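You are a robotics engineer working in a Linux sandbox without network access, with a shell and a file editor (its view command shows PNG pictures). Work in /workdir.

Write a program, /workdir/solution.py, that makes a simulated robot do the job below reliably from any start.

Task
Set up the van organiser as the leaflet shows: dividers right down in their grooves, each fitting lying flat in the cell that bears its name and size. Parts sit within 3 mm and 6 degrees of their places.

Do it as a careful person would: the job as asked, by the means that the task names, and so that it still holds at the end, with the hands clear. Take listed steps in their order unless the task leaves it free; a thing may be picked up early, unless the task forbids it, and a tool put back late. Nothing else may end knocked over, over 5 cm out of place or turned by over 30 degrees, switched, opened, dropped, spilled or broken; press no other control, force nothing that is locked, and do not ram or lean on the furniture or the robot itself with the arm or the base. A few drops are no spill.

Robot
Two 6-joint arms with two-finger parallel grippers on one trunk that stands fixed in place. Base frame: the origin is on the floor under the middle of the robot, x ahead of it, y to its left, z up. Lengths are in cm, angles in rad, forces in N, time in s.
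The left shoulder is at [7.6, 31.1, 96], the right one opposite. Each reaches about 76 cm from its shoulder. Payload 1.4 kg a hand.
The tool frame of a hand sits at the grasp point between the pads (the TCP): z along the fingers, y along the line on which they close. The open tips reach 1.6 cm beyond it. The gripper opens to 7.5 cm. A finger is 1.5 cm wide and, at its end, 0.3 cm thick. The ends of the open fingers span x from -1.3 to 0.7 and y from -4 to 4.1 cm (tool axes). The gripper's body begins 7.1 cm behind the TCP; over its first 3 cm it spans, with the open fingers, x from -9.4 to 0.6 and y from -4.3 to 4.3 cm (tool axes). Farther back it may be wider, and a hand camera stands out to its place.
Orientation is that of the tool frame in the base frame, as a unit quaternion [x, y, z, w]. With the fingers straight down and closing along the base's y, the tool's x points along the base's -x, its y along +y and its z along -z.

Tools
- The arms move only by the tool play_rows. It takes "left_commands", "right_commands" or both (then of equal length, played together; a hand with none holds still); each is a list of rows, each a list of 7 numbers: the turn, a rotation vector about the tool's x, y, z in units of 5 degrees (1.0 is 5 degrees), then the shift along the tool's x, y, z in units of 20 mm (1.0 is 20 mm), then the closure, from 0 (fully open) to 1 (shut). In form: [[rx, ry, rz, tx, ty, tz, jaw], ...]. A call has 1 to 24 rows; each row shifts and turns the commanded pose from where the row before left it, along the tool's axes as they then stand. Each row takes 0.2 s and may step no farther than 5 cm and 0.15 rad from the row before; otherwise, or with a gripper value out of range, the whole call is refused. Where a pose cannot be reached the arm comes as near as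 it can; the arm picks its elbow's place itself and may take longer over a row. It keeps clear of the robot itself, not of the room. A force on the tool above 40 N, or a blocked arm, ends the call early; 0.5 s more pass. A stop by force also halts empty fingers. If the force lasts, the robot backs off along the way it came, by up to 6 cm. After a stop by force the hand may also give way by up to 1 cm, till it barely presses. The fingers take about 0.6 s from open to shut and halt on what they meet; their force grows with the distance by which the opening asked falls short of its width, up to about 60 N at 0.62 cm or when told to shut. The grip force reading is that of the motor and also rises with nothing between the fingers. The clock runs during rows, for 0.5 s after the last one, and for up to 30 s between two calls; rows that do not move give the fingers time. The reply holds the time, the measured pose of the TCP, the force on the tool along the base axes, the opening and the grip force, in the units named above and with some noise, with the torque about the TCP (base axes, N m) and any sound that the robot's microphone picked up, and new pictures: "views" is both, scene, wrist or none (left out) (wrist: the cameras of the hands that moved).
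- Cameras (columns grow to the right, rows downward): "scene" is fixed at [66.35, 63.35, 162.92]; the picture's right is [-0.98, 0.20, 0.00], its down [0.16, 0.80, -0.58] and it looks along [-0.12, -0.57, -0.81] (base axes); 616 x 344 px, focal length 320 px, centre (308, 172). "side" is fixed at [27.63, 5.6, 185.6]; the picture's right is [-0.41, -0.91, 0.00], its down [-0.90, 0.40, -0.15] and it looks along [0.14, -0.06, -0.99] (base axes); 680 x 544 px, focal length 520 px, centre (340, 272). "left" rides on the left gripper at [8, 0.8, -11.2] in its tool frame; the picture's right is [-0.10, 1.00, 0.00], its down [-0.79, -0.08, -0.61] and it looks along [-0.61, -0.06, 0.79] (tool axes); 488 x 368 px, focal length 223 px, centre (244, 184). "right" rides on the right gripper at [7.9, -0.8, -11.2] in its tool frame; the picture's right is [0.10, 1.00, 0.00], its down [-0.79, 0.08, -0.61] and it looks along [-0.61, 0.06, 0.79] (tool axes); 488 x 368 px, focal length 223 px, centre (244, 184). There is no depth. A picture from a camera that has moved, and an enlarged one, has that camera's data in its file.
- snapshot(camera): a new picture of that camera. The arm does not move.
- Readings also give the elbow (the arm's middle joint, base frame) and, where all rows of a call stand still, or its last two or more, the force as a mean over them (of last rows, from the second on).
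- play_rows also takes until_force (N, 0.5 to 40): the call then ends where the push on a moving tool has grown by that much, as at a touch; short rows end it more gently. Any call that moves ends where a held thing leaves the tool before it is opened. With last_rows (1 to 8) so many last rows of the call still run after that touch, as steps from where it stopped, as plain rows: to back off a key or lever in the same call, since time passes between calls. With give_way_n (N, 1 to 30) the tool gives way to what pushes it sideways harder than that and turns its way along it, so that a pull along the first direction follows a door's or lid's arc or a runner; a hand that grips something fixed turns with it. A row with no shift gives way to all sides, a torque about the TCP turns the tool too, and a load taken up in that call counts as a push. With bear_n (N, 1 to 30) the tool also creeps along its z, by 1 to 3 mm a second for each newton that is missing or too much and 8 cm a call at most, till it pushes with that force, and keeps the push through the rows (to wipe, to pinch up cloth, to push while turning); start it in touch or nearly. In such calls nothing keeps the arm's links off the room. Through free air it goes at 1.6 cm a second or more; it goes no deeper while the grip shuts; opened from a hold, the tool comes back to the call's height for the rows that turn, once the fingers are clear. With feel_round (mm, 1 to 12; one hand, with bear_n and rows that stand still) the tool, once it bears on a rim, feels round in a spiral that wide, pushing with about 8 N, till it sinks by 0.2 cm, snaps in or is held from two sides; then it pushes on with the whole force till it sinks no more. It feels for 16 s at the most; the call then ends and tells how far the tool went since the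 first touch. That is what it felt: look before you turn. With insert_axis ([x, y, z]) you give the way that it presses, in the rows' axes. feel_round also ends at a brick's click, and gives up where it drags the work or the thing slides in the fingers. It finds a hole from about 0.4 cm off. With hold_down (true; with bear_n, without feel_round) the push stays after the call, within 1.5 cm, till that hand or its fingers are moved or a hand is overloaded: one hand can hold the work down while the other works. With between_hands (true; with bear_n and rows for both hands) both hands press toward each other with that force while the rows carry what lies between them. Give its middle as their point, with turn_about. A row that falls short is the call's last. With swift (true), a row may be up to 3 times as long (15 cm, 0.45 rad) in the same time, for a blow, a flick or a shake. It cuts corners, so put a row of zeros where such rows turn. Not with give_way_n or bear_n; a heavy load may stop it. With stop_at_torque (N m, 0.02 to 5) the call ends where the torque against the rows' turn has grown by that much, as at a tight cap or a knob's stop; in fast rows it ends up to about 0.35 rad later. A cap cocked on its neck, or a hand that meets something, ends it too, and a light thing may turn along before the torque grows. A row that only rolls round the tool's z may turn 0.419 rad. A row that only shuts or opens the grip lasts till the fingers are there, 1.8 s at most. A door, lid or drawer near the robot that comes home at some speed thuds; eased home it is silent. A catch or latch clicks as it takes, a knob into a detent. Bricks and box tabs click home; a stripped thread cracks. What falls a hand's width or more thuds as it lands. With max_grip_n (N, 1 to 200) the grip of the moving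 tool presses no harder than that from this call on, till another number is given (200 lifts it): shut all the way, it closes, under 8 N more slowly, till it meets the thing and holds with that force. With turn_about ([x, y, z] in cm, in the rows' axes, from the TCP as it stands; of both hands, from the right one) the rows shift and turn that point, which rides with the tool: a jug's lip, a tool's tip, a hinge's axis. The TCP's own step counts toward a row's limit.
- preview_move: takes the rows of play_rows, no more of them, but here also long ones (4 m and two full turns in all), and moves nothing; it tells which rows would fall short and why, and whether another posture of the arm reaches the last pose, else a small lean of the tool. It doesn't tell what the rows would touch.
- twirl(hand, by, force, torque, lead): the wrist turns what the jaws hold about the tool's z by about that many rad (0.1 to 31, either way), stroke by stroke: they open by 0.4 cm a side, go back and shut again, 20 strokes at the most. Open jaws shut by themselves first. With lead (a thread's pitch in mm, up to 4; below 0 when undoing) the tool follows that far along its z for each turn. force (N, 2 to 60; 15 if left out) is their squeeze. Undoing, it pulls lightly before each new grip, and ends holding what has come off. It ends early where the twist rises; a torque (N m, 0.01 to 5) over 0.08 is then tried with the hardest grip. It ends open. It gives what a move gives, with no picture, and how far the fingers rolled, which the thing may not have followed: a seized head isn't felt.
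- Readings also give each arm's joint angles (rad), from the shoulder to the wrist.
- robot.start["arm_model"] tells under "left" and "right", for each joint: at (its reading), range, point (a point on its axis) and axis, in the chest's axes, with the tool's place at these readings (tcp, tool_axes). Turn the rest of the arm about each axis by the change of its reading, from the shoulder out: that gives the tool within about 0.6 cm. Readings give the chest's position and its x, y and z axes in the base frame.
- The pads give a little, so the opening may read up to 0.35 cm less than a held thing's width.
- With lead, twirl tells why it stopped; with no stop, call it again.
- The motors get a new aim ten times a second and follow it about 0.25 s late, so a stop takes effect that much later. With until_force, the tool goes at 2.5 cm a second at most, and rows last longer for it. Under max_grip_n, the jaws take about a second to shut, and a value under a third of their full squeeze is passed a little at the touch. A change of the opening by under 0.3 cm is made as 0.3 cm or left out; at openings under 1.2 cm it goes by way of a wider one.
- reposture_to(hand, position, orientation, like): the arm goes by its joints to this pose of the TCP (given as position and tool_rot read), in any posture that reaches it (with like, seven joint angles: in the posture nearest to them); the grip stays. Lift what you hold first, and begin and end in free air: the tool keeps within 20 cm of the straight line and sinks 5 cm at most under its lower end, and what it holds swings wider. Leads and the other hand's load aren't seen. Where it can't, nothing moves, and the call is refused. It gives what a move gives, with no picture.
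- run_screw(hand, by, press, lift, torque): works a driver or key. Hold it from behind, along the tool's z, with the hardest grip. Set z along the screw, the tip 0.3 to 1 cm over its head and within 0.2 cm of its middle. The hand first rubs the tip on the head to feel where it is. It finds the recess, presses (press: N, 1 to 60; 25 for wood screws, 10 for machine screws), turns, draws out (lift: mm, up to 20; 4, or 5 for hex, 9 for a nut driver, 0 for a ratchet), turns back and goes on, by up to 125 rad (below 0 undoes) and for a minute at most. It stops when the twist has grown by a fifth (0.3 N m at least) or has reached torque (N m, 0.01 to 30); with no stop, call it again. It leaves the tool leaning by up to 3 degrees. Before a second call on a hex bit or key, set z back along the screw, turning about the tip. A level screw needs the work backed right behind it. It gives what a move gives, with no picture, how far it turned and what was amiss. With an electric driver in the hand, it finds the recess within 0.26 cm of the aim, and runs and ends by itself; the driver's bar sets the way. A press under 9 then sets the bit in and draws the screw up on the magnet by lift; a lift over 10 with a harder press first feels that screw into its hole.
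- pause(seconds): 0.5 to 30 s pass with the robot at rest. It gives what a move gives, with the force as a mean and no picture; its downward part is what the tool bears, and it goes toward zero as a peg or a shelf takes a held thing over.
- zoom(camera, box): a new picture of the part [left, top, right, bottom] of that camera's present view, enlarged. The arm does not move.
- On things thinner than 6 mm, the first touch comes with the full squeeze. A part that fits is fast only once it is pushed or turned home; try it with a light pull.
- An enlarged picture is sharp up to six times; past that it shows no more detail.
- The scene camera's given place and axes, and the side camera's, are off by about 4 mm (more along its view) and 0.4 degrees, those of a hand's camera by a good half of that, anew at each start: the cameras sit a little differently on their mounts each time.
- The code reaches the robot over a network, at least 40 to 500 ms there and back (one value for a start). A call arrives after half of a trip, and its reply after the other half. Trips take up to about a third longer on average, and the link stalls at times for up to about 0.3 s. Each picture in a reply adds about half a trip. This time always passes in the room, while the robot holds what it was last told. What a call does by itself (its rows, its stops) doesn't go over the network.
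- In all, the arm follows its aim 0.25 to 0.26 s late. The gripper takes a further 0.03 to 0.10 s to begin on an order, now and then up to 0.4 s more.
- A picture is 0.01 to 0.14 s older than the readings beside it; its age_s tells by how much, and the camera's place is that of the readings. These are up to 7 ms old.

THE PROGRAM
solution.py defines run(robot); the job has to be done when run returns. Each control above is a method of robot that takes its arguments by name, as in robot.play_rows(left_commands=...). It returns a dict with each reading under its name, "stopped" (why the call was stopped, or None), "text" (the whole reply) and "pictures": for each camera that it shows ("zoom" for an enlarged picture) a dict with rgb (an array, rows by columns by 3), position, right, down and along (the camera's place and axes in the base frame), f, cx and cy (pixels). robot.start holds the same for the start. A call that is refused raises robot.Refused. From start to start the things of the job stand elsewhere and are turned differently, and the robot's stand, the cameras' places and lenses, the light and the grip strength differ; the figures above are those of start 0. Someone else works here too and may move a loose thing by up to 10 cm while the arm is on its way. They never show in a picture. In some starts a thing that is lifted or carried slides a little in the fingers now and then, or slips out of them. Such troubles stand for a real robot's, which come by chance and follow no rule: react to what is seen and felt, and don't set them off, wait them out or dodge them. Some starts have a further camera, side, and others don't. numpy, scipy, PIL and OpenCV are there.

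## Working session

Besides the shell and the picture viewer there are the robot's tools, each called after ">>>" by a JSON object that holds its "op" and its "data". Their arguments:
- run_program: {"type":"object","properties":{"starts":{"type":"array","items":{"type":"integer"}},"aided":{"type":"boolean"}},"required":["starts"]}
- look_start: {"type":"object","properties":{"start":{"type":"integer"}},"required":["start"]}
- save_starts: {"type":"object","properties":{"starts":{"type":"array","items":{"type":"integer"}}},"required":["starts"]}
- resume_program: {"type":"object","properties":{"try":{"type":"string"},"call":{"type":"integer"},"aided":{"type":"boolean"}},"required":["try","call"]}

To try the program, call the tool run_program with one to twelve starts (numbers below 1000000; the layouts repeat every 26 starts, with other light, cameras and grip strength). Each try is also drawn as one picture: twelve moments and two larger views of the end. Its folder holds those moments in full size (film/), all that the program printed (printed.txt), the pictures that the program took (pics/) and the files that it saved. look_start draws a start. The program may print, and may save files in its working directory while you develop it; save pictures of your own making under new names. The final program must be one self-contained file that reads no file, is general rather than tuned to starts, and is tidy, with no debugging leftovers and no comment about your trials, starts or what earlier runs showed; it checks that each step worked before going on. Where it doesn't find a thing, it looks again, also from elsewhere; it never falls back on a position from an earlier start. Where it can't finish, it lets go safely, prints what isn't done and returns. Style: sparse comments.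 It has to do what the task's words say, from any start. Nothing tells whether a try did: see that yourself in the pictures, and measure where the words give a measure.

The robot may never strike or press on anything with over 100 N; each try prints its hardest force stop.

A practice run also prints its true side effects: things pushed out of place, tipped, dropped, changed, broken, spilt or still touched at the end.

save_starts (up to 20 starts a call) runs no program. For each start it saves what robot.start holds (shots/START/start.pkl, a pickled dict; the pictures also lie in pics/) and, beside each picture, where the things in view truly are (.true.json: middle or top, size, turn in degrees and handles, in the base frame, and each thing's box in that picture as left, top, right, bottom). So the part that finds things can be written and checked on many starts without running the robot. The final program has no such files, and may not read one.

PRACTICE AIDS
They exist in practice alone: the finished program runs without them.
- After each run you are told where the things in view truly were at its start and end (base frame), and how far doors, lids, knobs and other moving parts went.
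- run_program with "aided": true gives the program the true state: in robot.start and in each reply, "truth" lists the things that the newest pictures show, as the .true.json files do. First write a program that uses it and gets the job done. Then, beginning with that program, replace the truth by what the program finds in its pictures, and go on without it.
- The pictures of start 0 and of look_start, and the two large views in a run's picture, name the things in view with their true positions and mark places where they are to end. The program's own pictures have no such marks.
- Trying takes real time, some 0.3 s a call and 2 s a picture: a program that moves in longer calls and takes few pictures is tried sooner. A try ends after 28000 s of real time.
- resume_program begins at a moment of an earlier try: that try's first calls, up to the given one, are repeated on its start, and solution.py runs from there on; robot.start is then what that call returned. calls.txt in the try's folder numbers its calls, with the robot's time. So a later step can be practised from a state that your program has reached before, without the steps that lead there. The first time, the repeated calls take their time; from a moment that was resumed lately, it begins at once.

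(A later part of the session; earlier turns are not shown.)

>>> {"op": "run_program", "data": {"starts": [39,48,49,4,0,2,5,6,9,11], "aided": true}}

```text
start 39: the program ran to its end; ended at 2331 s after 1253 calls; force stops 0; side effects: none; picture: runs/026_start39/film.png
truly, at the start (base frame, cm): large cross middle [44.8, -23.5, 74.5], turned -83.0 degrees; yellow divider middle [47.8, 42.0, 75.0], turned -90.0 degrees; large tee middle [56.7, -37.5, 74.5], turned -39.0 degrees; yellow divider middle [47.8, 38.6, 75.0], turned -90.0 degrees; large elbow middle [66.6, 28.4, 74.5], turned 66.0 degrees; yellow divider middle [47.8, 35.2, 75.0], turned -90.0 degrees; large coupling middle [43.8, -31.1, 74.5], turned 6.0 degrees; small coupling middle [62.0, 34.3, 74.2], turned -180.0 degrees; yellow divider middle [47.8, 31.8, 75.0], turned -90.0 degrees; small elbow middle [74.4, -34.5, 73.0], turned -120.0 degrees; yellow divider middle [47.8, 28.4, 75.0], turned -90.0 degrees; small tee middle [65.8, -34.5, 74.2], turned -82.0 degrees; yellow divider middle [47.8, 25.0, 75.0], turned -90.0 degrees; small cross middle [55.3, -23.5, 74.2], turned -85.0 degrees; van organiser middle [56.3, 2.0, 75.2], turned -90.0 degrees; organiser kit board middle [55.3, 2.0, 73.2], turned -90.0 degrees
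truly, at the end (base frame, cm): large cross middle [60.3, 13.9, 74.9], turned -177.0 degrees; yellow divider middle [50.3, 13.4, 75.4], turned -87.0 degrees; large tee middle [60.9, 3.4, 74.9], turned -87.0 degrees; yellow divider middle [50.8, 4.5, 75.4], turned -87.0 degrees; large elbow middle [61.3, -5.5, 74.9], turned -87.0 degrees; yellow divider middle [51.6, -2.9, 76.1], turned -176.0 degrees; large coupling middle [61.8, -12.6, 74.9], turned 3.0 degrees; small coupling middle [50.1, 17.8, 74.6], turned -177.0 degrees; yellow divider middle [60.7, 7.9, 75.4], turned -87.0 degrees; small elbow middle [77.3, -33.0, 73.0], turned -109.0 degrees; yellow divider middle [61.1, -1.0, 75.4], turned -87.0 degrees; small tee middle [51.0, 0.0, 74.6], turned -86.0 degrees; yellow divider middle [61.6, -10.0, 75.4], turned -87.0 degrees; small cross middle [51.4, -10.5, 74.6], turned -87.0 degrees
Stopped: it is taking too long.
Not in place: divider, elbow 15

start 48: the program ran to its end; ended at 2096 s after 1065 calls; force stops 0; side effects: none; picture: runs/026_start48/film.png
truly, at the start (base frame, cm): large cross middle [52.8, -37.1, 74.1], turned 172.0 degrees; yellow divider middle [47.8, 47.0, 75.0], turned -90.0 degrees; large tee middle [71.6, -37.8, 73.3], turned -170.0 degrees; yellow divider middle [47.8, 43.6, 75.0], turned -90.0 degrees; large elbow middle [69.9, 41.7, 74.5], turned -140.0 degrees; yellow divider middle [47.8, 40.2, 75.0], turned -90.0 degrees; large coupling middle [40.6, -15.0, 74.5], turned -11.0 degrees; small coupling middle [63.2, 30.7, 74.2], turned -107.0 degrees; yellow divider middle [47.8, 36.8, 75.0], turned -90.0 degrees; small elbow middle [63.6, -18.5, 74.2], turned -174.0 degrees; yellow divider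 middle [47.8, 33.4, 75.0], turned -90.0 degrees; small tee middle [75.6, -25.3, 73.0], turned -149.0 degrees; yellow divider middle [47.8, 30.0, 75.0], turned -90.0 degrees; small cross middle [50.7, -20.3, 74.2], turned 72.0 degrees
truly, at the end (base frame, cm): large cross middle [61.1, 18.8, 74.9], turned -90.0 degrees; yellow divider middle [50.9, 19.0, 75.4], turned -90.0 degrees; large tee middle [61.0, 8.4, 74.9], turned -91.0 degrees; yellow divider middle [50.9, 10.0, 75.4], turned -90.0 degrees; large elbow middle [61.3, -0.6, 74.9], turned -90.0 degrees; yellow divider middle [51.0, 1.0, 75.4], turned -90.0 degrees; large coupling middle [61.1, -8.0, 74.9], turned 0.0 degrees; small coupling middle [51.0, 22.1, 74.6], turned 180.0 degrees; yellow divider middle [61.1, 13.0, 75.4], turned -90.0 degrees; small elbow middle [51.0, 14.6, 74.6], turned -90.0 degrees; yellow divider middle [61.1, 4.0, 75.4], turned -90.0 degrees; small tee middle [51.0, 5.5, 74.6], turned -90.0 degrees; yellow divider middle [61.2, -5.0, 75.4], turned -90.0 degrees; small cross middle [51.0, -5.0, 74.6], turned 90.0 degrees
All dividers and fittings are in place.

start 49: the program ran to its end; ended at 2201 s after 991 calls; force stops 0; side effects: none; picture: runs/026_start49/film.png
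truly, at the start (base frame, cm): large cross middle [40.3, -40.3, 74.5], turned -76.0 degrees; yellow divider middle [47.8, 27.0, 75.0], turned -90.0 degrees; large tee middle [53.4, -54.2, 74.5], turned -68.0 degrees; yellow divider middle [47.8, 23.6, 75.0], turned -90.0 degrees; large elbow middle [70.8, 21.0, 74.5], turned 111.0 degrees; yellow divider middle [47.8, 20.2, 75.0], turned -90.0 degrees; large coupling middle [45.1, -55.0, 74.5], turned 145.0 degrees; small coupling middle [62.4, 15.3, 74.2], turned -152.0 degrees; yellow divider middle [47.8, 16.8, 75.0], turned -90.0 degrees; small elbow middle [74.3, -43.7, 73.0], turned 155.0 degrees; yellow divider middle [47.8, 13.4, 75.0], turned -90.0 degrees; small tee middle [64.2, -41.1, 74.2], turned 90.0 degrees; yellow divider middle [47.8, 10.0, 75.0], turned -90.0 degrees; small cross middle [55.3, -38.5, 74.2], turned -85.0 degrees; blue thermometer middle [64.8, 37.4, 74.3], turned -90.0 degrees; red thermometer middle [64.8, 44.6, 74.3], turned -90.0 degrees
truly, at the end (base frame, cm): large cross middle [60.9, -0.9, 74.9], turned -2.0 degrees; yellow divider middle [51.0, -1.0, 75.4], turned -89.0 degrees; large tee middle [61.2, -11.5, 74.9], turned -90.0 degrees; yellow divider middle [51.1, -10.0, 75.4], turned -90.0 degrees; large elbow middle [61.2, -20.3, 74.9], turned -89.0 degrees; yellow divider middle [51.1, -19.0, 75.4], turned -90.0 degrees; large coupling middle [61.4, -27.9, 74.9], turned -180.0 degrees; small coupling middle [51.0, 2.1, 74.6], turned -180.0 degrees; yellow divider middle [61.2, -6.9, 75.4], turned -90.0 degrees; small elbow middle [51.3, -5.4, 74.6], turned -88.0 degrees; yellow divider middle [61.2, -15.9, 75.4], turned -90.0 degrees; small tee middle [51.1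, -14.4, 74.6], turned -90.0 degrees; yellow divider middle [61.3, -24.9, 75.4], turned -90.0 degrees; small cross middle [51.2, -24.9, 74.6], turned -90.0 degrees
All dividers and fittings are in place.

start 4: the program ran to its end; ended at 2267 s after 1274 calls; force stops 0; side effects: none; picture: runs/026_start4/film.png
truly, at the start (base frame, cm): large cross middle [41.9, -33.0, 74.5], turned -25.0 degrees; yellow divider middle [47.8, 37.0, 75.0], turned -90.0 degrees; large tee middle [54.3, -43.5, 74.5], turned 79.0 degrees; yellow divider middle [47.8, 33.6, 75.0], turned -90.0 degrees; large elbow middle [68.2, 23.8, 74.5], turned 106.0 degrees; yellow divider middle [47.8, 30.2, 75.0], turned -90.0 degrees; large coupling middle [46.5, -43.9, 74.5], turned -80.0 degrees; small coupling middle [65.9, 29.9, 74.2], turned 35.0 degrees; yellow divider middle [47.8, 26.8, 75.0], turned -90.0 degrees; small elbow middle [72.6, -37.7, 73.7], turned -6.0 degrees; yellow divider middle [47.8, 23.4, 75.0], turned -90.0 degrees; small tee middle [65.8, -39.5, 74.2], turned -82.0 degrees; yellow divider middle [47.8, 20.0, 75.0], turned -90.0 degrees; small cross middle [38.3, -12.2, 73.8], turned 136.0 degrees; van organiser middle [56.3, -3.0, 75.2], turned -90.0 degrees; organiser kit board middle [55.3, -3.0, 73.2], turned -90.0 degrees
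truly, at the end (base frame, cm): large cross middle [61.4, 8.9, 74.9], turned -89.0 degrees; yellow divider middle [51.3, 8.8, 75.4], turned -89.0 degrees; large tee middle [61.6, -1.7, 74.9], turned -91.0 degrees; yellow divider middle [51.4, -0.2, 75.4], turned -89.0 degrees; large elbow middle [61.5, -10.5, 74.9], turned -90.0 degrees; yellow divider middle [51.4, -9.2, 75.4], turned -89.0 degrees; large coupling middle [61.8, -17.9, 74.9], turned 1.0 degrees; small coupling middle [51.4, 11.8, 74.6], turned -1.0 degrees; yellow divider middle [61.5, 3.0, 75.4], turned -89.0 degrees; small elbow middle [51.3, 4.4, 74.6], turned -89.0 degrees; yellow divider middle [61.5, -6.0, 75.4], turned -89.0 degrees; small tee middle [51.3, -4.6, 74.6], turned -89.0 degrees; yellow divider middle [61.6, -15.1, 75.4], turned -89.0 degrees; small cross middle [51.5, -15.2, 74.6], turned 90.0 degrees
All dividers and fittings are in place.

start 0: the program ran to its end; ended at 2043 s after 1152 calls; force stops 0; side effects: none; picture: runs/026_start0/film.png
truly, at the start (base frame, cm): large cross middle [44.8, -18.5, 74.5], turned -83.0 degrees; yellow divider middle [47.8, 47.0, 75.0], turned -90.0 degrees; large tee middle [37.6, -6.0, 73.9], turned 107.0 degrees; yellow divider middle [47.8, 43.6, 75.0], turned -90.0 degrees; large elbow middle [61.7, 40.9, 74.5], turned 61.0 degrees; yellow divider middle [47.8, 40.2, 75.0], turned -90.0 degrees; large coupling middle [43.1, -33.8, 74.5], turned 42.0 degrees; small coupling middle [71.6, 39.1, 73.9], turned 28.0 degrees; yellow divider middle [47.8, 36.8, 75.0], turned -90.0 degrees; small elbow middle [64.7, -16.6, 74.2], turned -55.0 degrees; yellow divider middle [47.8, 33.4, 75.0], turned -90.0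 degrees; small tee middle [69.7, -27.6, 74.2], turned 65.0 degrees; yellow divider middle [47.8, 30.0, 75.0], turned -90.0 degrees; small cross middle [55.3, -18.5, 74.2], turned -85.0 degrees
truly, at the end (base frame, cm): large cross middle [61.2, 18.8, 74.9], turned -90.0 degrees; yellow divider middle [51.3, 18.7, 75.4], turned -90.0 degrees; large tee middle [61.4, 8.2, 74.9], turned -89.0 degrees; yellow divider middle [51.3, 9.7, 75.4], turned -89.0 degrees; large elbow middle [61.5, -0.9, 74.9], turned -90.0 degrees; yellow divider middle [51.3, 0.7, 75.4], turned -89.0 degrees; large coupling middle [61.5, -8.1, 74.9], turned 1.0 degrees; small coupling middle [51.2, 21.7, 74.6], turned 180.0 degrees; yellow divider middle [61.4, 12.8, 75.4], turned -90.0 degrees; small elbow middle [51.2, 14.2, 74.6], turned -90.0 degrees; yellow divider middle [61.4, 3.8, 75.4], turned -90.0 degrees; small tee middle [51.2, 5.2, 74.6], turned -89.0 degrees; yellow divider middle [61.5, -5.2, 75.4], turned -90.0 degrees; small cross middle [51.4, -5.2, 74.6], turned -90.0 degrees
All dividers and fittings are in place.

start 2: the program ran to its end; ended at 2197 s after 1100 calls; force stops 0; side effects: none; picture: runs/026_start2/film.png
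truly, at the start (base frame, cm): large cross middle [40.3, -29.3, 74.5], turned -8.0 degrees; yellow divider middle [47.8, 37.0, 75.0], turned -90.0 degrees; large tee middle [38.5, -44.9, 74.0], turned 102.0 degrees; yellow divider middle [47.8, 33.6, 75.0], turned -90.0 degrees; large elbow middle [67.4, 25.1, 74.5], turned 52.0 degrees; yellow divider middle [47.8, 30.2, 75.0], turned -90.0 degrees; large coupling middle [48.4, -46.3, 74.2], turned 82.0 degrees; small coupling middle [73.8, 35.3, 73.0], turned 91.0 degrees; yellow divider middle [47.8, 26.8, 75.0], turned -90.0 degrees; small elbow middle [72.5, -35.8, 73.6], turned 172.0 degrees; yellow divider middle [47.8, 23.4, 75.0], turned -90.0 degrees; small tee middle [64.7, -25.5, 74.2], turned 1.0 degrees; yellow divider middle [47.8, 20.0, 75.0], turned -90.0 degrees; small cross middle [55.3, -28.5, 74.2], turned -85.0 degrees; van organiser middle [56.3, -3.0, 75.2], turned -90.0 degrees; organiser kit board middle [55.3, -3.0, 73.2], turned -90.0 degrees
truly, at the end (base frame, cm): large cross middle [61.0, 9.1, 74.9], turned 90.0 degrees; yellow divider middle [50.9, 9.0, 75.4], turned -90.0 degrees; large tee middle [61.1, -1.3, 74.9], turned -89.0 degrees; yellow divider middle [51.0, 0.0, 75.4], turned -90.0 degrees; large elbow middle [61.1, -10.4, 74.9], turned -90.0 degrees; yellow divider middle [51.0, -9.0, 75.4], turned -90.0 degrees; large coupling middle [61.2, -17.9, 74.9], turned 180.0 degrees; small coupling middle [50.9, 12.1, 74.6], turned 0.0 degrees; yellow divider middle [61.0, 3.0, 75.4], turned -90.0 degrees; small elbow middle [50.9, 4.5, 74.6], turned -90.0 degrees; yellow divider middle [61.1, -5.9, 75.4], turned -90.0 degrees; small tee middle [51.1, -4.5, 74.6], turned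 -90.0 degrees; yellow divider middle [61.2, -14.9, 75.4], turned -90.0 degrees; small cross middle [51.0, -15.0, 74.6], turned -90.0 degrees
All dividers and fittings are in place.

start 5: the program ran to its end; ended at 2255 s after 1121 calls; force stops 0; side effects: none; picture: runs/026_start5/film.png
truly, at the start (base frame, cm): large cross middle [44.8, -23.5, 74.5], turned -83.0 degrees; yellow divider middle [47.8, 42.0, 75.0], turned -90.0 degrees; large tee middle [38.7, -11.8, 74.4], turned -134.0 degrees; yellow divider middle [47.8, 38.6, 75.0], turned -90.0 degrees; large elbow middle [61.0, 36.6, 74.5], turned 152.0 degrees; yellow divider middle [47.8, 35.2, 75.0], turned -90.0 degrees; large coupling middle [39.0, -34.6, 74.2], turned 1.0 degrees; small coupling middle [70.2, 36.6, 74.2], turned -46.0 degrees; yellow divider middle [47.8, 31.8, 75.0], turned -90.0 degrees; small elbow middle [73.9, -24.1, 73.0], turned -179.0 degrees; yellow divider middle [47.8, 28.4, 75.0], turned -90.0 degrees; small tee middle [70.3, -30.8, 74.2], turned -6.0 degrees; yellow divider middle [47.8, 25.0, 75.0], turned -90.0 degrees; small cross middle [55.3, -23.5, 74.2], turned -85.0 degrees; van organiser middle [56.3, 2.0, 75.2], turned -90.0 degrees; organiser kit board middle [55.3, 2.0, 73.2], turned -90.0 degrees
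truly, at the end (base frame, cm): large cross middle [61.3, 13.9, 74.9], turned 179.0 degrees; yellow divider middle [51.2, 13.7, 75.4], turned -90.0 degrees; large tee middle [61.4, 3.3, 74.9], turned -90.0 degrees; yellow divider middle [51.3, 4.7, 75.4], turned -90.0 degrees; large elbow middle [61.2, -5.8, 74.9], turned -91.0 degrees; yellow divider middle [51.3, -4.3, 75.4], turned -90.0 degrees; large coupling middle [61.4, -13.2, 74.9], turned 0.0 degrees; small coupling middle [51.3, 16.7, 74.6], turned 180.0 degrees; yellow divider middle [61.4, 7.7, 75.4], turned -90.0 degrees; small elbow middle [51.3, 9.3, 74.6], turned -90.0 degrees; yellow divider middle [61.3, -1.3, 75.4], turned -90.0 degrees; small tee middle [51.3, 0.2, 74.6], turned -89.0 degrees; yellow divider middle [61.4, -10.3, 75.4], turned -90.0 degrees; small cross middle [51.3, -10.3, 74.6], turned -90.0 degrees
All dividers and fittings are in place.

start 6: the program ran to its end; ended at 1470 s after 859 calls; force stops 0; side effects: none; picture: runs/026_start6/film.png
truly, at the start (base frame, cm): large cross middle [30.1, -19.1, 74.5], turned -117.0 degrees; yellow divider middle [37.8, 47.0, 75.0], turned -90.0 degrees; large tee middle [44.1, -34.6, 74.5], turned -173.0 degrees; yellow divider middle [37.8, 43.6, 75.0], turned -90.0 degrees; large elbow middle [58.1, 42.4, 74.5], turned 105.0 degrees; yellow divider middle [37.8, 40.2, 75.0], turned -90.0 degrees; large coupling middle [35.2, -33.7, 74.5], turned -149.0 degrees; small coupling middle [64.5, 33.5, 73.0], turned -82.0 degrees; yellow divider middle [37.8, 36.8, 75.0], turned -90.0 degrees; small elbow middle [58.6, -16.9, 74.2], turned -72.0 degrees; yellow divider middle [37.8, 33.4, 75.0], turned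 -90.0 degrees; small tee middle [58.6, -30.2, 74.2], turned 158.0 degrees; yellow divider middle [37.8, 30.0, 75.0], turned -90.0 degrees; small cross middle [45.9, -17.8, 74.2], turned -94.0 degrees; van organiser middle [46.3, 7.0, 75.2], turned -90.0 degrees; organiser kit board middle [45.3, 7.0, 73.2], turned -90.0 degrees
truly, at the end (base frame, cm): large cross middle [51.3, 18.9, 74.9], turned -89.0 degrees; yellow divider middle [41.1, 18.8, 75.4], turned -90.0 degrees; large tee middle [51.3, 8.5, 74.9], turned -90.0 degrees; yellow divider middle [41.2, 9.8, 75.4], turned -90.0 degrees; large elbow middle [51.3, -0.7, 74.9], turned -90.0 degrees; yellow divider middle [41.2, 0.8, 75.4], turned -90.0 degrees; large coupling middle [51.2, -8.1, 74.9], turned -180.0 degrees; small coupling middle [41.1, 21.9, 74.6], turned -180.0 degrees; yellow divider middle [51.3, 12.9, 75.4], turned -90.0 degrees; small elbow middle [41.3, 14.2, 74.6], turned -90.0 degrees; yellow divider middle [51.3, 3.8, 75.4], turned -90.0 degrees; small tee middle [41.2, 5.4, 74.6], turned -90.0 degrees; yellow divider middle [51.3, -5.2, 75.4], turned -90.0 degrees; small cross middle [41.2, -5.2, 74.6], turned -90.0 degrees; blue thermometer middle [54.8, 57.4, 74.3], turned -90.0 degrees; red thermometer middle [54.8, 64.6, 74.3], turned -90.0 degrees
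All dividers and fittings are in place.

start 9: the program ran to its end; ended at 1992 s after 1173 calls; force stops 0; side effects: none; picture: runs/026_start9/film.png
truly, at the start (base frame, cm): large cross middle [43.3, -29.2, 74.5], turned -40.0 degrees; yellow divider middle [47.8, 37.0, 75.0], turned -90.0 degrees; large tee middle [50.9, -40.7, 74.5], turned -155.0 degrees; yellow divider middle [47.8, 33.6, 75.0], turned -90.0 degrees; large elbow middle [61.1, 26.2, 74.5], turned 152.0 degrees; yellow divider middle [47.8, 30.2, 75.0], turned -90.0 degrees; large coupling middle [38.2, -39.2, 74.2], turned -159.0 degrees; small coupling middle [69.4, 31.2, 74.2], turned -3.0 degrees; yellow divider middle [47.8, 26.8, 75.0], turned -90.0 degrees; small elbow middle [65.6, -33.2, 74.2], turned -12.0 degrees; yellow divider middle [47.8, 23.4, 75.0], turned -90.0 degrees; small tee middle [75.3, -33.2, 73.0], turned 12.0 degrees; yellow divider middle [47.8, 20.0, 75.0], turned -90.0 degrees; small cross middle [60.8, -41.7, 74.2], turned -179.0 degrees; blue thermometer middle [64.8, 47.4, 74.3], turned -90.0 degrees
truly, at the end (base frame, cm): large cross middle [61.1, 8.9, 74.9], turned 0.0 degrees; yellow divider middle [51.1, 8.8, 75.4], turned -90.0 degrees; large tee middle [61.3, -1.6, 74.9], turned -89.0 degrees; yellow divider middle [51.1, -0.2, 75.4], turned -90.0 degrees; large elbow middle [61.2, -10.6, 74.9], turned -90.0 degrees; yellow divider middle [51.1, -9.1, 75.4], turned -90.0 degrees; large coupling middle [61.4, -18.0, 74.9], turned -180.0 degrees; small coupling middle [51.0, 11.8, 74.6], turned 0.0 degrees; yellow divider middle [61.1, 2.9, 75.4], turned -90.0 degrees; small elbow middle [51.0, 4.2, 74.6], turned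 -90.0 degrees; yellow divider middle [61.2, -6.1, 75.4], turned -90.0 degrees; small tee middle [51.1, -4.6, 74.6], turned -90.0 degrees; yellow divider middle [61.2, -15.1, 75.4], turned -90.0 degrees; small cross middle [51.0, -15.2, 74.6], turned -90.0 degrees
All dividers and fittings are in place.

start 11: the program ran to its end; ended at 1632 s after 973 calls; force stops 0; side effects: none; picture: runs/026_start11/film.png
truly, at the start (base frame, cm): large cross middle [28.9, -29.5, 74.2], turned 41.0 degrees; yellow divider middle [37.8, 37.0, 75.0], turned -90.0 degrees; large tee middle [47.1, -44.9, 74.5], turned -77.0 degrees; yellow divider middle [37.8, 33.6, 75.0], turned -90.0 degrees; large elbow middle [50.1, 28.1, 74.5], turned 119.0 degrees; yellow divider middle [37.8, 30.2, 75.0], turned -90.0 degrees; large coupling middle [26.7, -13.8, 73.3], turned 102.0 degrees; small coupling middle [63.5, 26.0, 73.6], turned 145.0 degrees; yellow divider middle [37.8, 26.8, 75.0], turned -90.0 degrees; small elbow middle [55.8, -28.5, 74.2], turned -99.0 degrees; yellow divider middle [37.8, 23.4, 75.0], turned -90.0 degrees; small tee middle [60.9, -36.4, 74.2], turned -16.0 degrees; yellow divider middle [37.8, 20.0, 75.0], turned -90.0 degrees; small cross middle [45.5, -31.8, 74.2], turned -138.0 degrees; van organiser middle [46.3, -3.0, 75.2], turned -90.0 degrees; organiser kit board middle [45.3, -3.0, 73.2], turned -90.0 degrees
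truly, at the end (base frame, cm): large cross middle [51.3, 9.0, 74.9], turned 91.0 degrees; yellow divider middle [41.1, 9.0, 75.4], turned -90.0 degrees; large tee middle [51.2, -1.6, 74.9], turned -91.0 degrees; yellow divider middle [41.1, 0.0, 75.4], turned -90.0 degrees; large elbow middle [51.1, -10.7, 74.9], turned -90.0 degrees; yellow divider middle [41.0, -9.0, 75.4], turned -90.0 degrees; large coupling middle [51.0, -18.1, 74.9], turned 0.0 degrees; small coupling middle [41.2, 12.0, 74.6], turned -180.0 degrees; yellow divider middle [51.2, 2.9, 75.4], turned -90.0 degrees; small elbow middle [41.1, 4.4, 74.6], turned -89.0 degrees; yellow divider middle [51.1, -6.1, 75.4], turned -90.0 degrees; small tee middle [41.1, -4.6, 74.6], turned -90.0 degrees; yellow divider middle [51.1, -15.1, 75.4], turned -90.0 degrees; small cross middle [41.1, -15.2, 74.6], turned 179.0 degrees; blue thermometer middle [54.8, 47.4, 74.3], turned -90.0 degrees; red thermometer middle [54.8, 54.6, 74.3], turned -90.0 degrees
All dividers and fittings are in place.
```

```bash
cd /workdir; grep -n "^PUT\|TROUBLE\|MOVED\|STOP\|LOST\|ROUND\|FIND\|MISSING\|REFUS\|SHOVED\|TIGHT\|CRASH\|^MET" runs/026_start39/log.txt | cut -c1-230
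```

```text
39:ROUND
44:PUT divider left 2.1 from [-8.5 23.   1.8] to [-5.1  6.   2.2] w 0.2 z [ 0.44 -0.   -0.9 ] 201.3
69:PUT divider right 0.8 from [-5.1  6.   2.2] to [  5.1 -12.    2.2] w 0.2 z [ 0.67  0.   -0.74] 276.1
100:PUT divider left 1.1 from [-8.5 26.5  2. ] to [ 5.  -2.9  2.2] w 0.2 z [ 0.72  0.01 -0.7 ] 380.0
130:PUT divider left 0.6 from [-8.6 29.9  1.9] to [4.9 6.1 2.2] w 0.2 z [ 0.67  0.   -0.74] 493.8
160:PUT divider left 0.5 from [-8.5 33.3  1.9] to [-5.1 -6.1  2.2] w 0.2 z [ 0.62  0.   -0.79] 587.7
190:PUT divider left 0.3 from [-8.5 36.7  2. ] to [-5.2  3.   2.2] w 0.2 z [ 0.44  0.   -0.9 ] 695.6
220:PUT divider left 0.2 from [-8.4 40.1  1.9] to [-5.4 12.   2.2] w 0.2 z [ 0.38  0.   -0.93] 799.5
248:PUT cross 22 right 5.7 from [-11.5 -25.5   1.3] to [-14.5 -23.    1.3] w 2.596 z [-0.03  0.25 -0.97] 881.8
262:PUT cross 22 left 3.7 from [-14.6 -22.9   1.3] to [ 4.7 12.   1.7] w 2.596 z [ 0.17 -0.5  -0.85] 923.9
279:PUT tee 22 right 7.0 from [ -0.4 -40.7   1.3] to [ -6.4 -11.4   1.7] w 2.596 z [ 0.34  0.29 -0.9 ] 1004.2
293:PUT tee 22 left 3.9 from [ -6.3 -11.3   1.7] to [3.5 1.6 1.7] w 2.596 z [ 0.52 -0.37 -0.77] 1050.0
310:PUT elbow 22 left 7.8 from [11.  24.8  1.3] to [-12.4 -25.6   1.3] w 2.596 z [ 0.62 -0.27 -0.73] 1114.8
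324:PUT elbow 22 right 4.7 from [-12.5 -25.    1.3] to [ 3.5 -6.2  1.7] w 2.596 z [-0.2   0.59 -0.78] 1178.0
341:PUT coupling 22 right 2.3 from [-12.6 -33.3   1.3] to [  4.9 -15.    1.7] w 2.596 z [ 0.42  0.06 -0.9 ] 1243.6
362:PUT cross 15 right 2.1 from [ -0.9 -25.6   1. ] to [ -5.2 -12.1   1.4] w 1.93 z [ 0.24  0.03 -0.97] 1314.1
379:PUT tee 15 right 3.1 from [  8.2 -36.9   1. ] to [-6.6 -1.6  1.4] w 1.93 z [ 0.61  0.1  -0.78] 1361.7
396:PUT elbow 15 right 18.6 from [ 17.8 -34.8  -0.2] to [-15.    7.9   1. ] w 4.552 z [ 0.71 -0.36 -0.61] 1421.3
401:TROUBLE elbow 15 the elbow 15 lies differently
404:PUT elbow 15 right 21.3 from [ 17.8 -34.8  -0.2] to [-15.2   4.    1. ] w 4.552 z [ 0.71 -0.36 -0.6 ] 1452.8
409:TROUBLE elbow 15 the elbow 15 lies differently
412:PUT elbow 15 right 27.0 from [ 17.8 -34.8  -0.2] to [-14.4 -18.5   1. ] w 4.552 z [ 0.71 -0.36 -0.6 ] 1482.4
417:TROUBLE elbow 15 the elbow 15 lies differently
420:PUT elbow 15 right 29.6 from [ 17.8 -34.9  -0.2] to [-15.    0.9   1. ] w 4.552 z [ 0.7  -0.38 -0.6 ] 1508.0
423:TROUBLE elbow 15 the elbow 15 lies differently
426:PUT elbow 15 right 32.5 from [ 17.8 -34.8  -0.2] to [-15.2   3.    1. ] w 4.552 z [ 0.72 -0.33 -0.62] 1532.0
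433:TROUBLE elbow 15 the elbow 15 was missed
435:MOVED small elbow [ 18.1 -36.5  -0.2] -> [ 20.3 -34.8  -0.2] 0 -120.0
437:PUT elbow 15 right 16.6 from [ 20.  -33.2  -0.2] to [-14.5   1.9   1. ] w 1.93 z [ 0.68  0.51 -0.53] 1572.4
444:TROUBLE elbow 15 the elbow 15 was missed
446:MOVED small elbow [ 20.3 -34.8  -0.2] -> [ 21.  -35.   -0.2] 0 -109.0
448:TROUBLE elbow 15 the hands cannot get at the elbow 15
451:TROUBLE elbow 15 the hands cannot get at the elbow 15
457:PUT coupling 15 left 2.3 from [ 5.8 32.3  1. ] to [-5.4 15.   1.4] w 1.93 z [ 0.57 -0.   -0.82] 1669.8
476:ROUND
525:PUT divider right 0.6 from [-5.8 -6.3  3.3] to [-5.3 -6.   2.2] w 0.2 z [ 0.62 -0.25 -0.75] 1949.3
533:MOVED large elbow [ 4.8 -7.5  1.7] -> [ 3.8 -7.8  2.5] 2 -89.0
534:MOVED small coupling [-5.4 15.   1.4] -> [-6.7 16.4  1.8] 111 -179.0
535:MOVED small tee [-5.3 -1.5  1.4] -> [-6.3 -1.9  2.2] 2 -88.0
536:MOVED large coupling [  5.  -14.9   1.7] -> [  4.1 -13.9   2.7] 60 1.0
537:MOVED small cross [ -5.3 -12.    1.4] -> [ -6.2 -12.5   2.5] 2 -89.0
538:MOVED van organiser [-0.3  0.   2. ] -> [-1.3 -0.3  2.7] 2 -89.0
539:MOVED large cross [ 4.6 12.   1.7] -> [ 3.5 11.6  2. ] 2 -179.0
540:MOVED large tee [4.7 1.5 1.7] -> [3.7 1.2 2.3] 2 -89.0
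542:SHOVED -0.752 -0.646 0.03 False
543:MOVED large elbow [ 3.8 -7.8  2.5] -> [ 4.2 -7.9  1.7] 0 -88.0
544:MOVED small coupling [-6.7 16.4  1.8] -> [-6.7 15.6  1.4] 83 -178.0
545:MOVED small tee [-6.3 -1.9  2.2] -> [-6.  -2.2  1.4] 0 -87.0
546:MOVED large coupling [  4.1 -13.9   2.7] -> [  4.7 -15.    1.7] 17 2.0
547:MOVED small cross [ -6.2 -12.5   2.5] -> [ -5.7 -12.7   1.4] 0 -88.0
548:MOVED van organiser [-1.3 -0.3  2.7] -> [-1.  -0.6  2. ] 0 -88.0
549:MOVED large tee [3.7 1.2 2.3] -> [3.9 1.  1.7] 0 -88.0
553:SHOVED -0.783 -0.602 0.032 False
558:MET right [-0.78 -0.31 -1.2  -0.02  0.03  0.  ] [0.6  0.74 1.64 0.11 1.94 0.47] [ 0.54  2.91  0.59 -0.01 -0.88  0.59] [-3.9, -1.9, 9.1]
559:TROUBLE placing divider the hand met something
561:SHOVED -0.634 -0.556 0.032 False
565:SHOVED -0.676 -0.564 0.034 False
570:MET right [-0.72 -0.29 -1.16 -0.01  0.03  0.  ] [0.6  0.74 1.63 0.12 1.94 0.46] [ 0.45  2.69  1.03 -0.46 -1.12  1.01] [-0.9, -0.9, 9.0]
571:TROUBLE placing divider the hand met something
573:SHOVED -0.602 -0.52 0.034 False
577:SHOVED -0.625 -0.542 0.033 False
582:MET right [-0.74 -0.33 -1.12 -0.01  0.03  0.  ] [0.6  0.74 1.64 0.11 1.95 0.47] [ 0.47  2.75  0.68  0.14 -1.26  0.94] [-0.9, -1.9, 8.5]
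583:TROUBLE placing divider the hand met something
585:SHOVED -0.432 -0.476 0.035 False
589:SHOVED -0.455 -0.474 0.038 False
594:MET right [-0.76 -0.41 -1.1  -0.01  0.03  0.  ] [0.6  0.75 1.64 0.11 1.95 0.47] [ 0.46  2.59  1.01 -0.13 -1.19  0.95] [-0.7, -1.7, 7.8]
595:TROUBLE placing divider the hand met something
597:SHOVED -0.308 -0.407 0.039 False
605:MET right [-0.66 -0.27 -0.98 -0.01  0.03  0.  ] [0.6  0.75 1.64 0.11 1.95 0.47] [ 0.    2.46  0.86 -0.13 -1.23 -0.12] [-4.6, -1.9, 7.8]
606:TROUBLE placing divider the hand met something
608:SHOVED -0.214 -0.34 0.041 False
617:TROUBLE placing divider the divider is not in its groove
619:SHOVED -0.087 -0.318 0.043 False
628:TROUBLE placing divider the divider is not in its groove
629:TROUBLE divider the divider could not be set down
631:SHOVED -0.049 -0.281 0.043 False
633:SHOVED -0.035 -0.259 0.045 True
650:PUT hold out left 0.423 [-3.3  -5.04  3.01] [-0.19  0.74 -0.65] 0.2 [ 2.55  0.   -2.05] [-0.34  0.    0.94]
657:TROUBLE divider the divider was missed
658:CRASH Traceback (most recent call last):
```

```bash
cd /workdir; for s in 48 49 4 0 2 5 6 9 11; do echo == $s $(grep -c "^PUT" runs/026_start$s/log.txt); grep -n "TROUBLE\|MOVED\|STOP\|LOST\|FIND\|MISSING\|REFUS\|SHOVED\|TIGHT\|CRASH\|^MET" runs/026_start$s/log.txt | cut -c1-170; done
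```

```text
== 48 21
125:TROUBLE placing divider the divider is not in its groove
156:STOP right None "clock: 618.5\nleft_position: [50.41, 0.08, 83.63]\nleft_tool_rot: [-0.009, 0.959, -0.013, 0.282]\nleft_wrist_force: [0.0, 1.1, 3.2]\nleft_torque: [-0
177:SHOVED 0.379 -0.498 0.016 False
295:STOP right stopped in row 5 (right hand): the held thing left the tool; the commanded pose is now the measured one "clock: 1106.7\nleft_position: [22.56, 47.65, 100.5
296:TROUBLE placing tee 22 the arm was stopped
297:TROUBLE tee 22 the arm was stopped
299:MOVED large tee [-13.7 -31.    1.3] -> [-14.6 -36.6   1.4] 5 -102.0
447:STOP left None "clock: 1695.5\nleft_position: [51.56, 4.75, 75.94]\nleft_tool_rot: [-0.007, 0.991, -0.021, 0.135]\nleft_wrist_force: [0.5, 0.2, 0.8]\nleft_mean force:
== 49 20
== 4 24
176:MOVED van organiser [-0.2  0.1  2. ] -> [0.2 0.  2. ] 0 -90.0
483:MOVED small elbow [-13.5   3.3   1. ] -> [-13.6  -1.8   1. ] 0 -7.0
485:TROUBLE elbow 15 the elbow 15 has gone
== 0 21
65:STOP left None "clock: 306.9\nleft_position: [42.75, -26.15, 76.27]\nleft_tool_rot: [-0.122, 0.829, -0.118, 0.533]\nleft_wrist_force: [-0.4, 0.8, 0.0]\nleft_mean force
168:STOP right None "clock: 694.6\nleft_position: [50.79, 0.71, 82.94]\nleft_tool_rot: [-0.027, 0.965, -0.006, 0.263]\nleft_wrist_force: [0.7, 0.9, 3.1]\nleft_torque: [0.
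350:TROUBLE placing coupling 22 the coupling 22 has slid in the fingers
== 2 22
== 5 22
98:MOVED van organiser [-0.2  0.   2. ] -> [ 0.1 -0.2  2. ] 0 -90.0
324:STOP left stopped in row 7 (left hand): the held thing left the tool; the commanded pose is now the measured one "clock: 1290.0\nleft_position: [60.24, 38.74, 81.3]\n
325:TROUBLE elbow 22 the arm was stopped
327:MOVED large elbow [ 4.7 34.6  1.3] -> [ 3.1 34.6  1.3] 0 142.0
== 6 17
225:STOP left None "clock: 706.1\nleft_position: [27.23, -18.15, 80.43]\nleft_tool_rot: [0.24, 0.956, -0.061, 0.158]\nleft_wrist_force: [1.5, 1.0, 4.2]\nleft_torque: [0.1
226:MET left [-0.23  0.18 -2.22  0.01  0.   -0.  ] [1.16 1.01 1.02 0.82 1.74 0.64] [ 0.05 -0.1   0.01  0.    0.25  0.1 ] [-0.7, -0.8, -0.1]
227:TROUBLE cross 22 the hand met something
229:MOVED large cross [-16.2 -26.1   1.3] -> [-10.  -26.8   1.3] 0 -117.0
313:STOP left None "clock: 978.8\nleft_position: [50.27, -1.29, 76.46]\nleft_tool_rot: [0.69, 0.679, -0.18, 0.177]\nleft_wrist_force: [-0.3, -0.6, 1.5]\nleft_mean force: 
== 9 23
== 11 20
243:STOP left None "clock: 826.0\nleft_position: [27.45, -26.6, 81.92]\nleft_tool_rot: [0.404, 0.836, -0.089, 0.36]\nleft_wrist_force: [-3.8, 16.4, 1.3]\nleft_torque: [0.
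246:STOP left None "clock: 829.1\nleft_position: [27.57, -26.63, 81.98]\nleft_tool_rot: [0.402, 0.836, -0.089, 0.362]\nleft_wrist_force: [1.1, -5.3, 2.4]\nleft_torque: [0
247:TROUBLE cross 22 the arm was stopped
253:STOP right None "clock: 856.4\nleft_position: [22.79, 47.97, 100.13]\nleft_tool_rot: [0.0, 1.0, 0.001, 0.002]\nleft_wrist_force: [5.0, 3.4, 1.6]\nleft_torque: [0.15, 
254:TROUBLE cross 22 the arm was stopped
383:STOP right None "clock: 1276.0\nleft_position: [22.53, 47.81, 100.12]\nleft_tool_rot: [-0.005, 1.0, 0.001, -0.003]\nleft_wrist_force: [2.2, 2.3, 0.8]\nleft_torque: [0
386:STOP right None "clock: 1278.8\nleft_position: [22.52, 47.8, 100.12]\nleft_tool_rot: [-0.005, 1.0, 0.001, -0.003]\nleft_wrist_force: [2.3, 1.6, 0.9]\nleft_torque: [0.
387:TROUBLE placing tee 15 the arm was stopped
388:STOP right None "clock: 1280.8\nleft_position: [22.52, 47.81, 100.15]\nleft_tool_rot: [-0.006, 1.0, 0.001, -0.003]\nleft_wrist_force: [1.5, 2.0, 0.3]\nleft_torque: [0
391:STOP right None "clock: 1283.5\nleft_position: [22.51, 47.81, 100.16]\nleft_tool_rot: [-0.006, 1.0, 0.001, -0.003]\nleft_wrist_force: [2.5, 2.7, -0.2]\nleft_torque: [
392:TROUBLE placing tee 15 the arm was stopped
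393:STOP right None "clock: 1285.5\nleft_position: [22.5, 47.81, 100.16]\nleft_tool_rot: [-0.006, 1.0, 0.001, -0.003]\nleft_wrist_force: [2.9, 2.6, 0.4]\nleft_torque: [-0
396:STOP right None "clock: 1288.4\nleft_position: [22.49, 47.8, 100.16]\nleft_tool_rot: [-0.006, 1.0, 0.001, -0.003]\nleft_wrist_force: [2.7, 1.8, 0.6]\nleft_torque: [-0
397:TROUBLE placing tee 15 the arm was stopped
398:STOP right None "clock: 1290.4\nleft_position: [22.48, 47.8, 100.17]\nleft_tool_rot: [-0.006, 1.0, 0.001, -0.003]\nleft_wrist_force: [1.3, 1.6, 0.1]\nleft_torque: [0.
401:STOP right None "clock: 1293.2\nleft_position: [22.47, 47.8, 100.17]\nleft_tool_rot: [-0.006, 1.0, 0.001, -0.003]\nleft_wrist_force: [2.2, 1.7, -0.3]\nleft_torque: [-
402:TROUBLE placing tee 15 the arm was stopped
```

```bash
cd /workdir; sed -n 394,447p runs/026_start39/log.txt | cut -c1-200; echo ...; sed -n 476,532p runs/026_start39/log.txt | cut -c1-200
```

```text
      look right no tray [0 0 0 0] 
    117 inspect elbow 15 0.89 d [ 2.2 -0.1 -0.  -0.1  0.  -2.4] ERR [ 2.3 -2.  -0.3] yaw 0.0 tilt 0/0
PUT elbow 15 right 18.6 from [ 17.8 -34.8  -0.2] to [-15.    7.9   1. ] w 4.552 z [ 0.71 -0.36 -0.61] 1421.3
      look right no tray [0 0 0 0] 
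    118 home elbow 15 0.89 d [ 2.3  2.   0.1 -0.3 -0.2  0. ] ERR [ 5.3 -1.4 -0.1] yaw 0.1 tilt 0/0
      look right no tray [0 0 0 0] 
    119 home elbow 15 0.85 d [ 2.2  0.2  0.3 -0.3 -0.5  0.1] ERR [ 7.4 -2.3  0.4] yaw 0.2 tilt 1/0
TROUBLE elbow 15 the elbow 15 lies differently
      look right no tray [0 0 0 0] 
    120 inspect elbow 15 0.79 d [-5.3 -2.  -0.4  0.6  0.6 -0.1] ERR [ 1.8 -1.4 -0.3] yaw 0.1 tilt 0/0
PUT elbow 15 right 21.3 from [ 17.8 -34.8  -0.2] to [-15.2   4.    1. ] w 4.552 z [ 0.71 -0.36 -0.6 ] 1452.8
      look right no tray [0 0 0 0] 
    121 home elbow 15 0.83 d [ 3.2  1.3  0.2 -0.3 -0.3  0. ] ERR [ 5.2 -1.8 -0. ] yaw 0.1 tilt 0/0
      look right no tray [0 0 0 0] 
    122 home elbow 15 0.84 d [ 1.7  0.1 -0.2 -0.3  0.1 -0.4] ERR [ 6.5 -2.6 -0.2] yaw -0.3 tilt 1/0
TROUBLE elbow 15 the elbow 15 lies differently
      look right no tray [0 0 0 0] 
    123 inspect elbow 15 0.93 d [-3.9 -1.7  0.1  0.6  0.2  0.3] ERR [ 2.4 -2.1 -0.3] yaw 0.0 tilt 0/0
PUT elbow 15 right 27.0 from [ 17.8 -34.8  -0.2] to [-14.4 -18.5   1. ] w 4.552 z [ 0.71 -0.36 -0.6 ] 1482.4
      look right no tray [0 0 0 0] 
    124 home elbow 15 0.89 d [ 1.6  2.   0.1 -0.3 -0.1 -0.1] ERR [ 4.8 -1.2 -0.2] yaw -0.1 tilt 0/0
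      look right no tray [0 0 0 0] 
    125 home elbow 15 0.84 d [ 2.4  1.3  0.  -0.2 -0.2  0.1] ERR [ 7.5 -1.2 -0.1] yaw 0.0 tilt 1/0
TROUBLE elbow 15 the elbow 15 lies differently
      look right no tray [0 0 0 0] 
    126 inspect elbow 15 0.89 d [-3.8 -3.4 -0.1  0.5  0.4  0. ] ERR [ 2.5 -2.2 -0.3] yaw 0.0 tilt 0/0
PUT elbow 15 right 29.6 from [ 17.8 -34.9  -0.2] to [-15.    0.9   1. ] w 4.552 z [ 0.7  -0.38 -0.6 ] 1508.0
      look right no tray [0 0 0 0] 
    127 home elbow 15 0.87 d [ 3.6  3.1  0.2 -0.4 -0.2 -0.1] ERR [ 7.2 -1.4 -0.1] yaw -0.0 tilt 0/0
TROUBLE elbow 15 the elbow 15 lies differently
      look right no tray [0 0 0 0] 
    128 inspect elbow 15 0.81 d [-4.7 -2.6 -0.2  0.4  0.2  0.3] ERR [ 1.9 -1.2 -0.3] yaw 0.2 tilt 0/0
PUT elbow 15 right 32.5 from [ 17.8 -34.8  -0.2] to [-15.2   3.    1. ] w 4.552 z [ 0.72 -0.33 -0.62] 1532.0
      look right no tray [0 0 0 0] 
    129 home elbow 15 0.89 d [ 2.2  0.6  0.1 -0.3 -0.2 -0.3] ERR [ 4.  -1.8 -0.1] yaw -0.0 tilt 0/0
      look right no tray [0 0 0 0] 
    130 home elbow 15 0.84 d [ 0.1  0.3 -0.1 -0.2  0.1 -0. ] ERR [ 4.3 -1.6 -0.2] yaw -0.0 tilt 1/0
    at [-0.7 -0.2 -0.6 -1.1 -0.4  0.9] True [-0.    1.45  0.62  0.25  1.88  0.44]
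    shut 0.0 4.552 [-9.5  4.1  0.2 -1.9 -2.4  1.8]
TROUBLE elbow 15 the elbow 15 was missed
      look right no tray [0 0 0 0] 
MOVED small elbow [ 18.1 -36.5  -0.2] -> [ 20.3 -34.8  -0.2] 0 -120.0
    131 inspect elbow 15 0.96 d [ 8.9 24.   0.2  0.5  0.1  0.3] ERR [ 2.2 -2.3 -0.3] yaw 0.3 tilt 0/0
PUT elbow 15 right 16.6 from [ 20.  -33.2  -0.2] to [-14.5   1.9   1. ] w 1.93 z [ 0.68  0.51 -0.53] 1572.4
      look right no tray [0 0 0 0] 
    132 home elbow 15 0.60 d [-1.2 -0.3 -0.1  0.4 -0.   1.2] ERR [ 1.4 -1.8 -0.5] yaw 1.5 tilt 0/0
      look right no tray [0 0 0 0] 
    133 home elbow 15 0.60 d [ 1.3  1.9 -0.   0.2 -0.3 -0.1] ERR [ 3.4 -0.8 -0.5] yaw 1.4 tilt 1/0
    at [-1.8  0.1 -1.6 -0.6  0.6  0.1] True [-0.16  1.55  0.48  0.34  0.9  -1.21]
    shut 0.0 1.93 [-1.3  4.1 -4.  -2.   1.1  1.2]
TROUBLE elbow 15 the elbow 15 was missed
      look right no tray [0 0 0 0] 
MOVED small elbow [ 20.3 -34.8  -0.2] -> [ 21.  -35.   -0.2] 0 -109.0
    134 inspect elbow 15 0.93 d [ 5.1 -2.3  0.1 -0.5  0.3  9. ] ERR [ 2.6 -2.1 -0.3] yaw -0.5 tilt 0/0
...
ROUND
      look left [0.55 1.01 0.47] [185 185 251 251] 
      look left no tray [ 29  33 101 177] 
    145 inspect divider 0.97 d [ 0.  -0.3 -0.3  0.1  0.   0.1] ERR [ 0.1  0.2 -0.3] yaw -0.5 tilt 0/0 tray [0.6 0.1] 0.5/0
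    146 inspect divider 0.97 d [ 0.  -0.3 -0.3  0.1  0.   0.1] ERR [ 0.1  0.2 -0.3] yaw -0.5 tilt 0/0 tray [0.6 0.1] 0.5/0
DONE divider 0 1767.9
      look left [ 0.77 -0.03  0.01] [174 175 269 270] 
      look left [-0.31  0.8  -0.14] [264 267 355 358] 
    147 inspect divider 0.84 d [-0.  -0.4 -0.3  0.1  0.3 -0. ] ERR [ 0.1 -0.  -0.3] yaw -0.6 tilt 0/0 tray [ 0.3 -0.1] 0.5/0
    148 inspect divider 0.84 d [-0.  -0.4 -0.3  0.1  0.3 -0. ] ERR [ 0.1 -0.  -0.3] yaw -0.6 tilt 0/0 tray [ 0.3 -0.1] 0.5/0
DONE divider 0 1786.8
      look left [-0.02  0.13  0.26] [ 95  98 213 218] 
      look left [ 0.16 -0.58 -0.37] [ 79  79 164 165] 
    149 inspect divider 1.00 d [-0.1 -0.1  0.   0.  -0.1  0. ] ERR [0.  0.4 0. ] yaw 0.4 tilt 0/0 tray [0.1 0.1] 0.4/0
    150 inspect divider 1.00 d [-0.1 -0.1  0.   0.  -0.1  0. ] ERR [0.  0.4 0. ] yaw 0.4 tilt 0/0 tray [0.1 0.1] 0.4/0
DONE divider 0 1803.0
      look left [0.48 0.75 0.56] [ 86  86 176 176] 
      look left [0.73 0.06 0.57] [184 210 275 301] 
    151 inspect divider 0.60 d [-0.8  3.1  4.3 -1.   0.2 -0. ] ERR [-2.1  3.5  4.3] yaw 0.5 tilt 1/0 tray [-0.3 -0.1] 0.5/0
    152 inspect divider 0.60 d [-0.8  3.1  4.3 -1.   0.2 -0. ] ERR [-2.1  3.5  4.3] yaw 0.5 tilt 1/0 tray [-0.3 -0.1] 0.5/0
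      look left [-1.18 -0.42  0.25] [218 241 325 348] 
      look left [-0.53 -0.28 -0.14] [ 88 123 209 247] 
      look left [ 0.11 -0.21  0.88] [104 134 220 260] 
      look left [-0.57 -0.09  0.14] [149 178 282 329] 
      look left [ 0.46 -0.16 -0.52] [139 164 230 313] 
    stray divider [-2.5 -6.   2.6] 0.238 [-4.68 -6.2   2.29]
    stray divider [-7.5 -6.   3.2] 0.235 [-4.84 -6.26  2.3 ]
    stray divider [ 2.5 -6.   2.6] 0.202 [-4.34 -6.06  2.72]
    stray divider [ -5.  -10.5  -0.4] 0.233 [-4.95 -6.14  2.59]
      look left [-1.14 -0.71 -0.13] [127 157 298 334] 
      look left no tray [0 0 0 0] 
      look left no tray [0 0 0 0] 
      look left [-0.35  1.66 -3.14] [ 57  57 106 106] 
      look left no tray [0 0 0 0] 
      look left [0.7  0.44 0.42] [168 198 253 285] 
      look right [ 1.2  -0.15 -0.37] [135 161 274 300] 
      look right no tray [0 0 0 0] 
      look right no tray [0 0 0 0] 
      look right [-0.7   0.94  0.07] [ 47  56 136 145] 
      look right no tray [0 0 0 0] 
      look right [-0.01 -0.72  0.29] [176 187 283 294] 
    stray divider [-3.5 -6.   2.6] 0.305 [-4.86 -6.12  2.55]
    stray divider [-8.5 -6.   2.6] 0.312 [-4.64 -6.18  2.24]
    stray divider [ 1.5 -6.   2.6] 0.387 [-5.89 -5.8   2.91]
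    stray divider [-5.5 -1.   6.8] 0.277 [-5.7  -5.67  3.33]
      look right [ 0.57 -0.52 -0.74] [123 124 169 198] 
      look right [-0.49  0.11  0.48] [101 101 210 211] 
    153 inspect divider 0.70 d [ 0.6 -5.7  1.9  2.3 -2.9  1.8] ERR [-6.3 -1.5 10.9] yaw 0.3 tilt 18/0 tray [0.5 0.1] 0.5/0
    154 inspect divider 0.70 d [ 0.6 -5.7  1.9  2.3 -2.9  1.8] ERR [-6.3 -1.5 10.9] yaw 0.3 tilt 18/0 tray [0.5 0.1] 0.5/0
PUT divider right 0.6 from [-5.8 -6.3  3.3] to [-5.3 -6.   2.2] w 0.2 z [ 0.62 -0.25 -0.75] 1949.3
      look right [ 0.63 -0.27  0.22] [ 63  63 167 180] 
    155 home divider 0.62 d [-0.  -1.6 -0.   0.2 -0.   0.5] ERR [-6.6 -3.1 11.4] yaw 0.8 tilt 18/0 tray [0.1 0.1] 0.5/0
      look right [-0.84  0.63 -0.31] [ 39  39 149 165] 
    156 home divider 0.56 d [ 0.   0.6  0.  -0.1 -0.  -0.1] ERR [-6.  -2.5 11.2] yaw 0.8 tilt 18/0 tray [0.7 0.2] 0.6/0
    at [-0.8 -0.5 -0.2 -0.3  0.1  0.1] True [0.67 0.98 1.27 0.52 2.17 0.42]
    shut 0.23 0.2 [-0.8  0.5  0.1 -0.6  0.2  0.3]
      look right no tray [ 18  20 119 138] 
```

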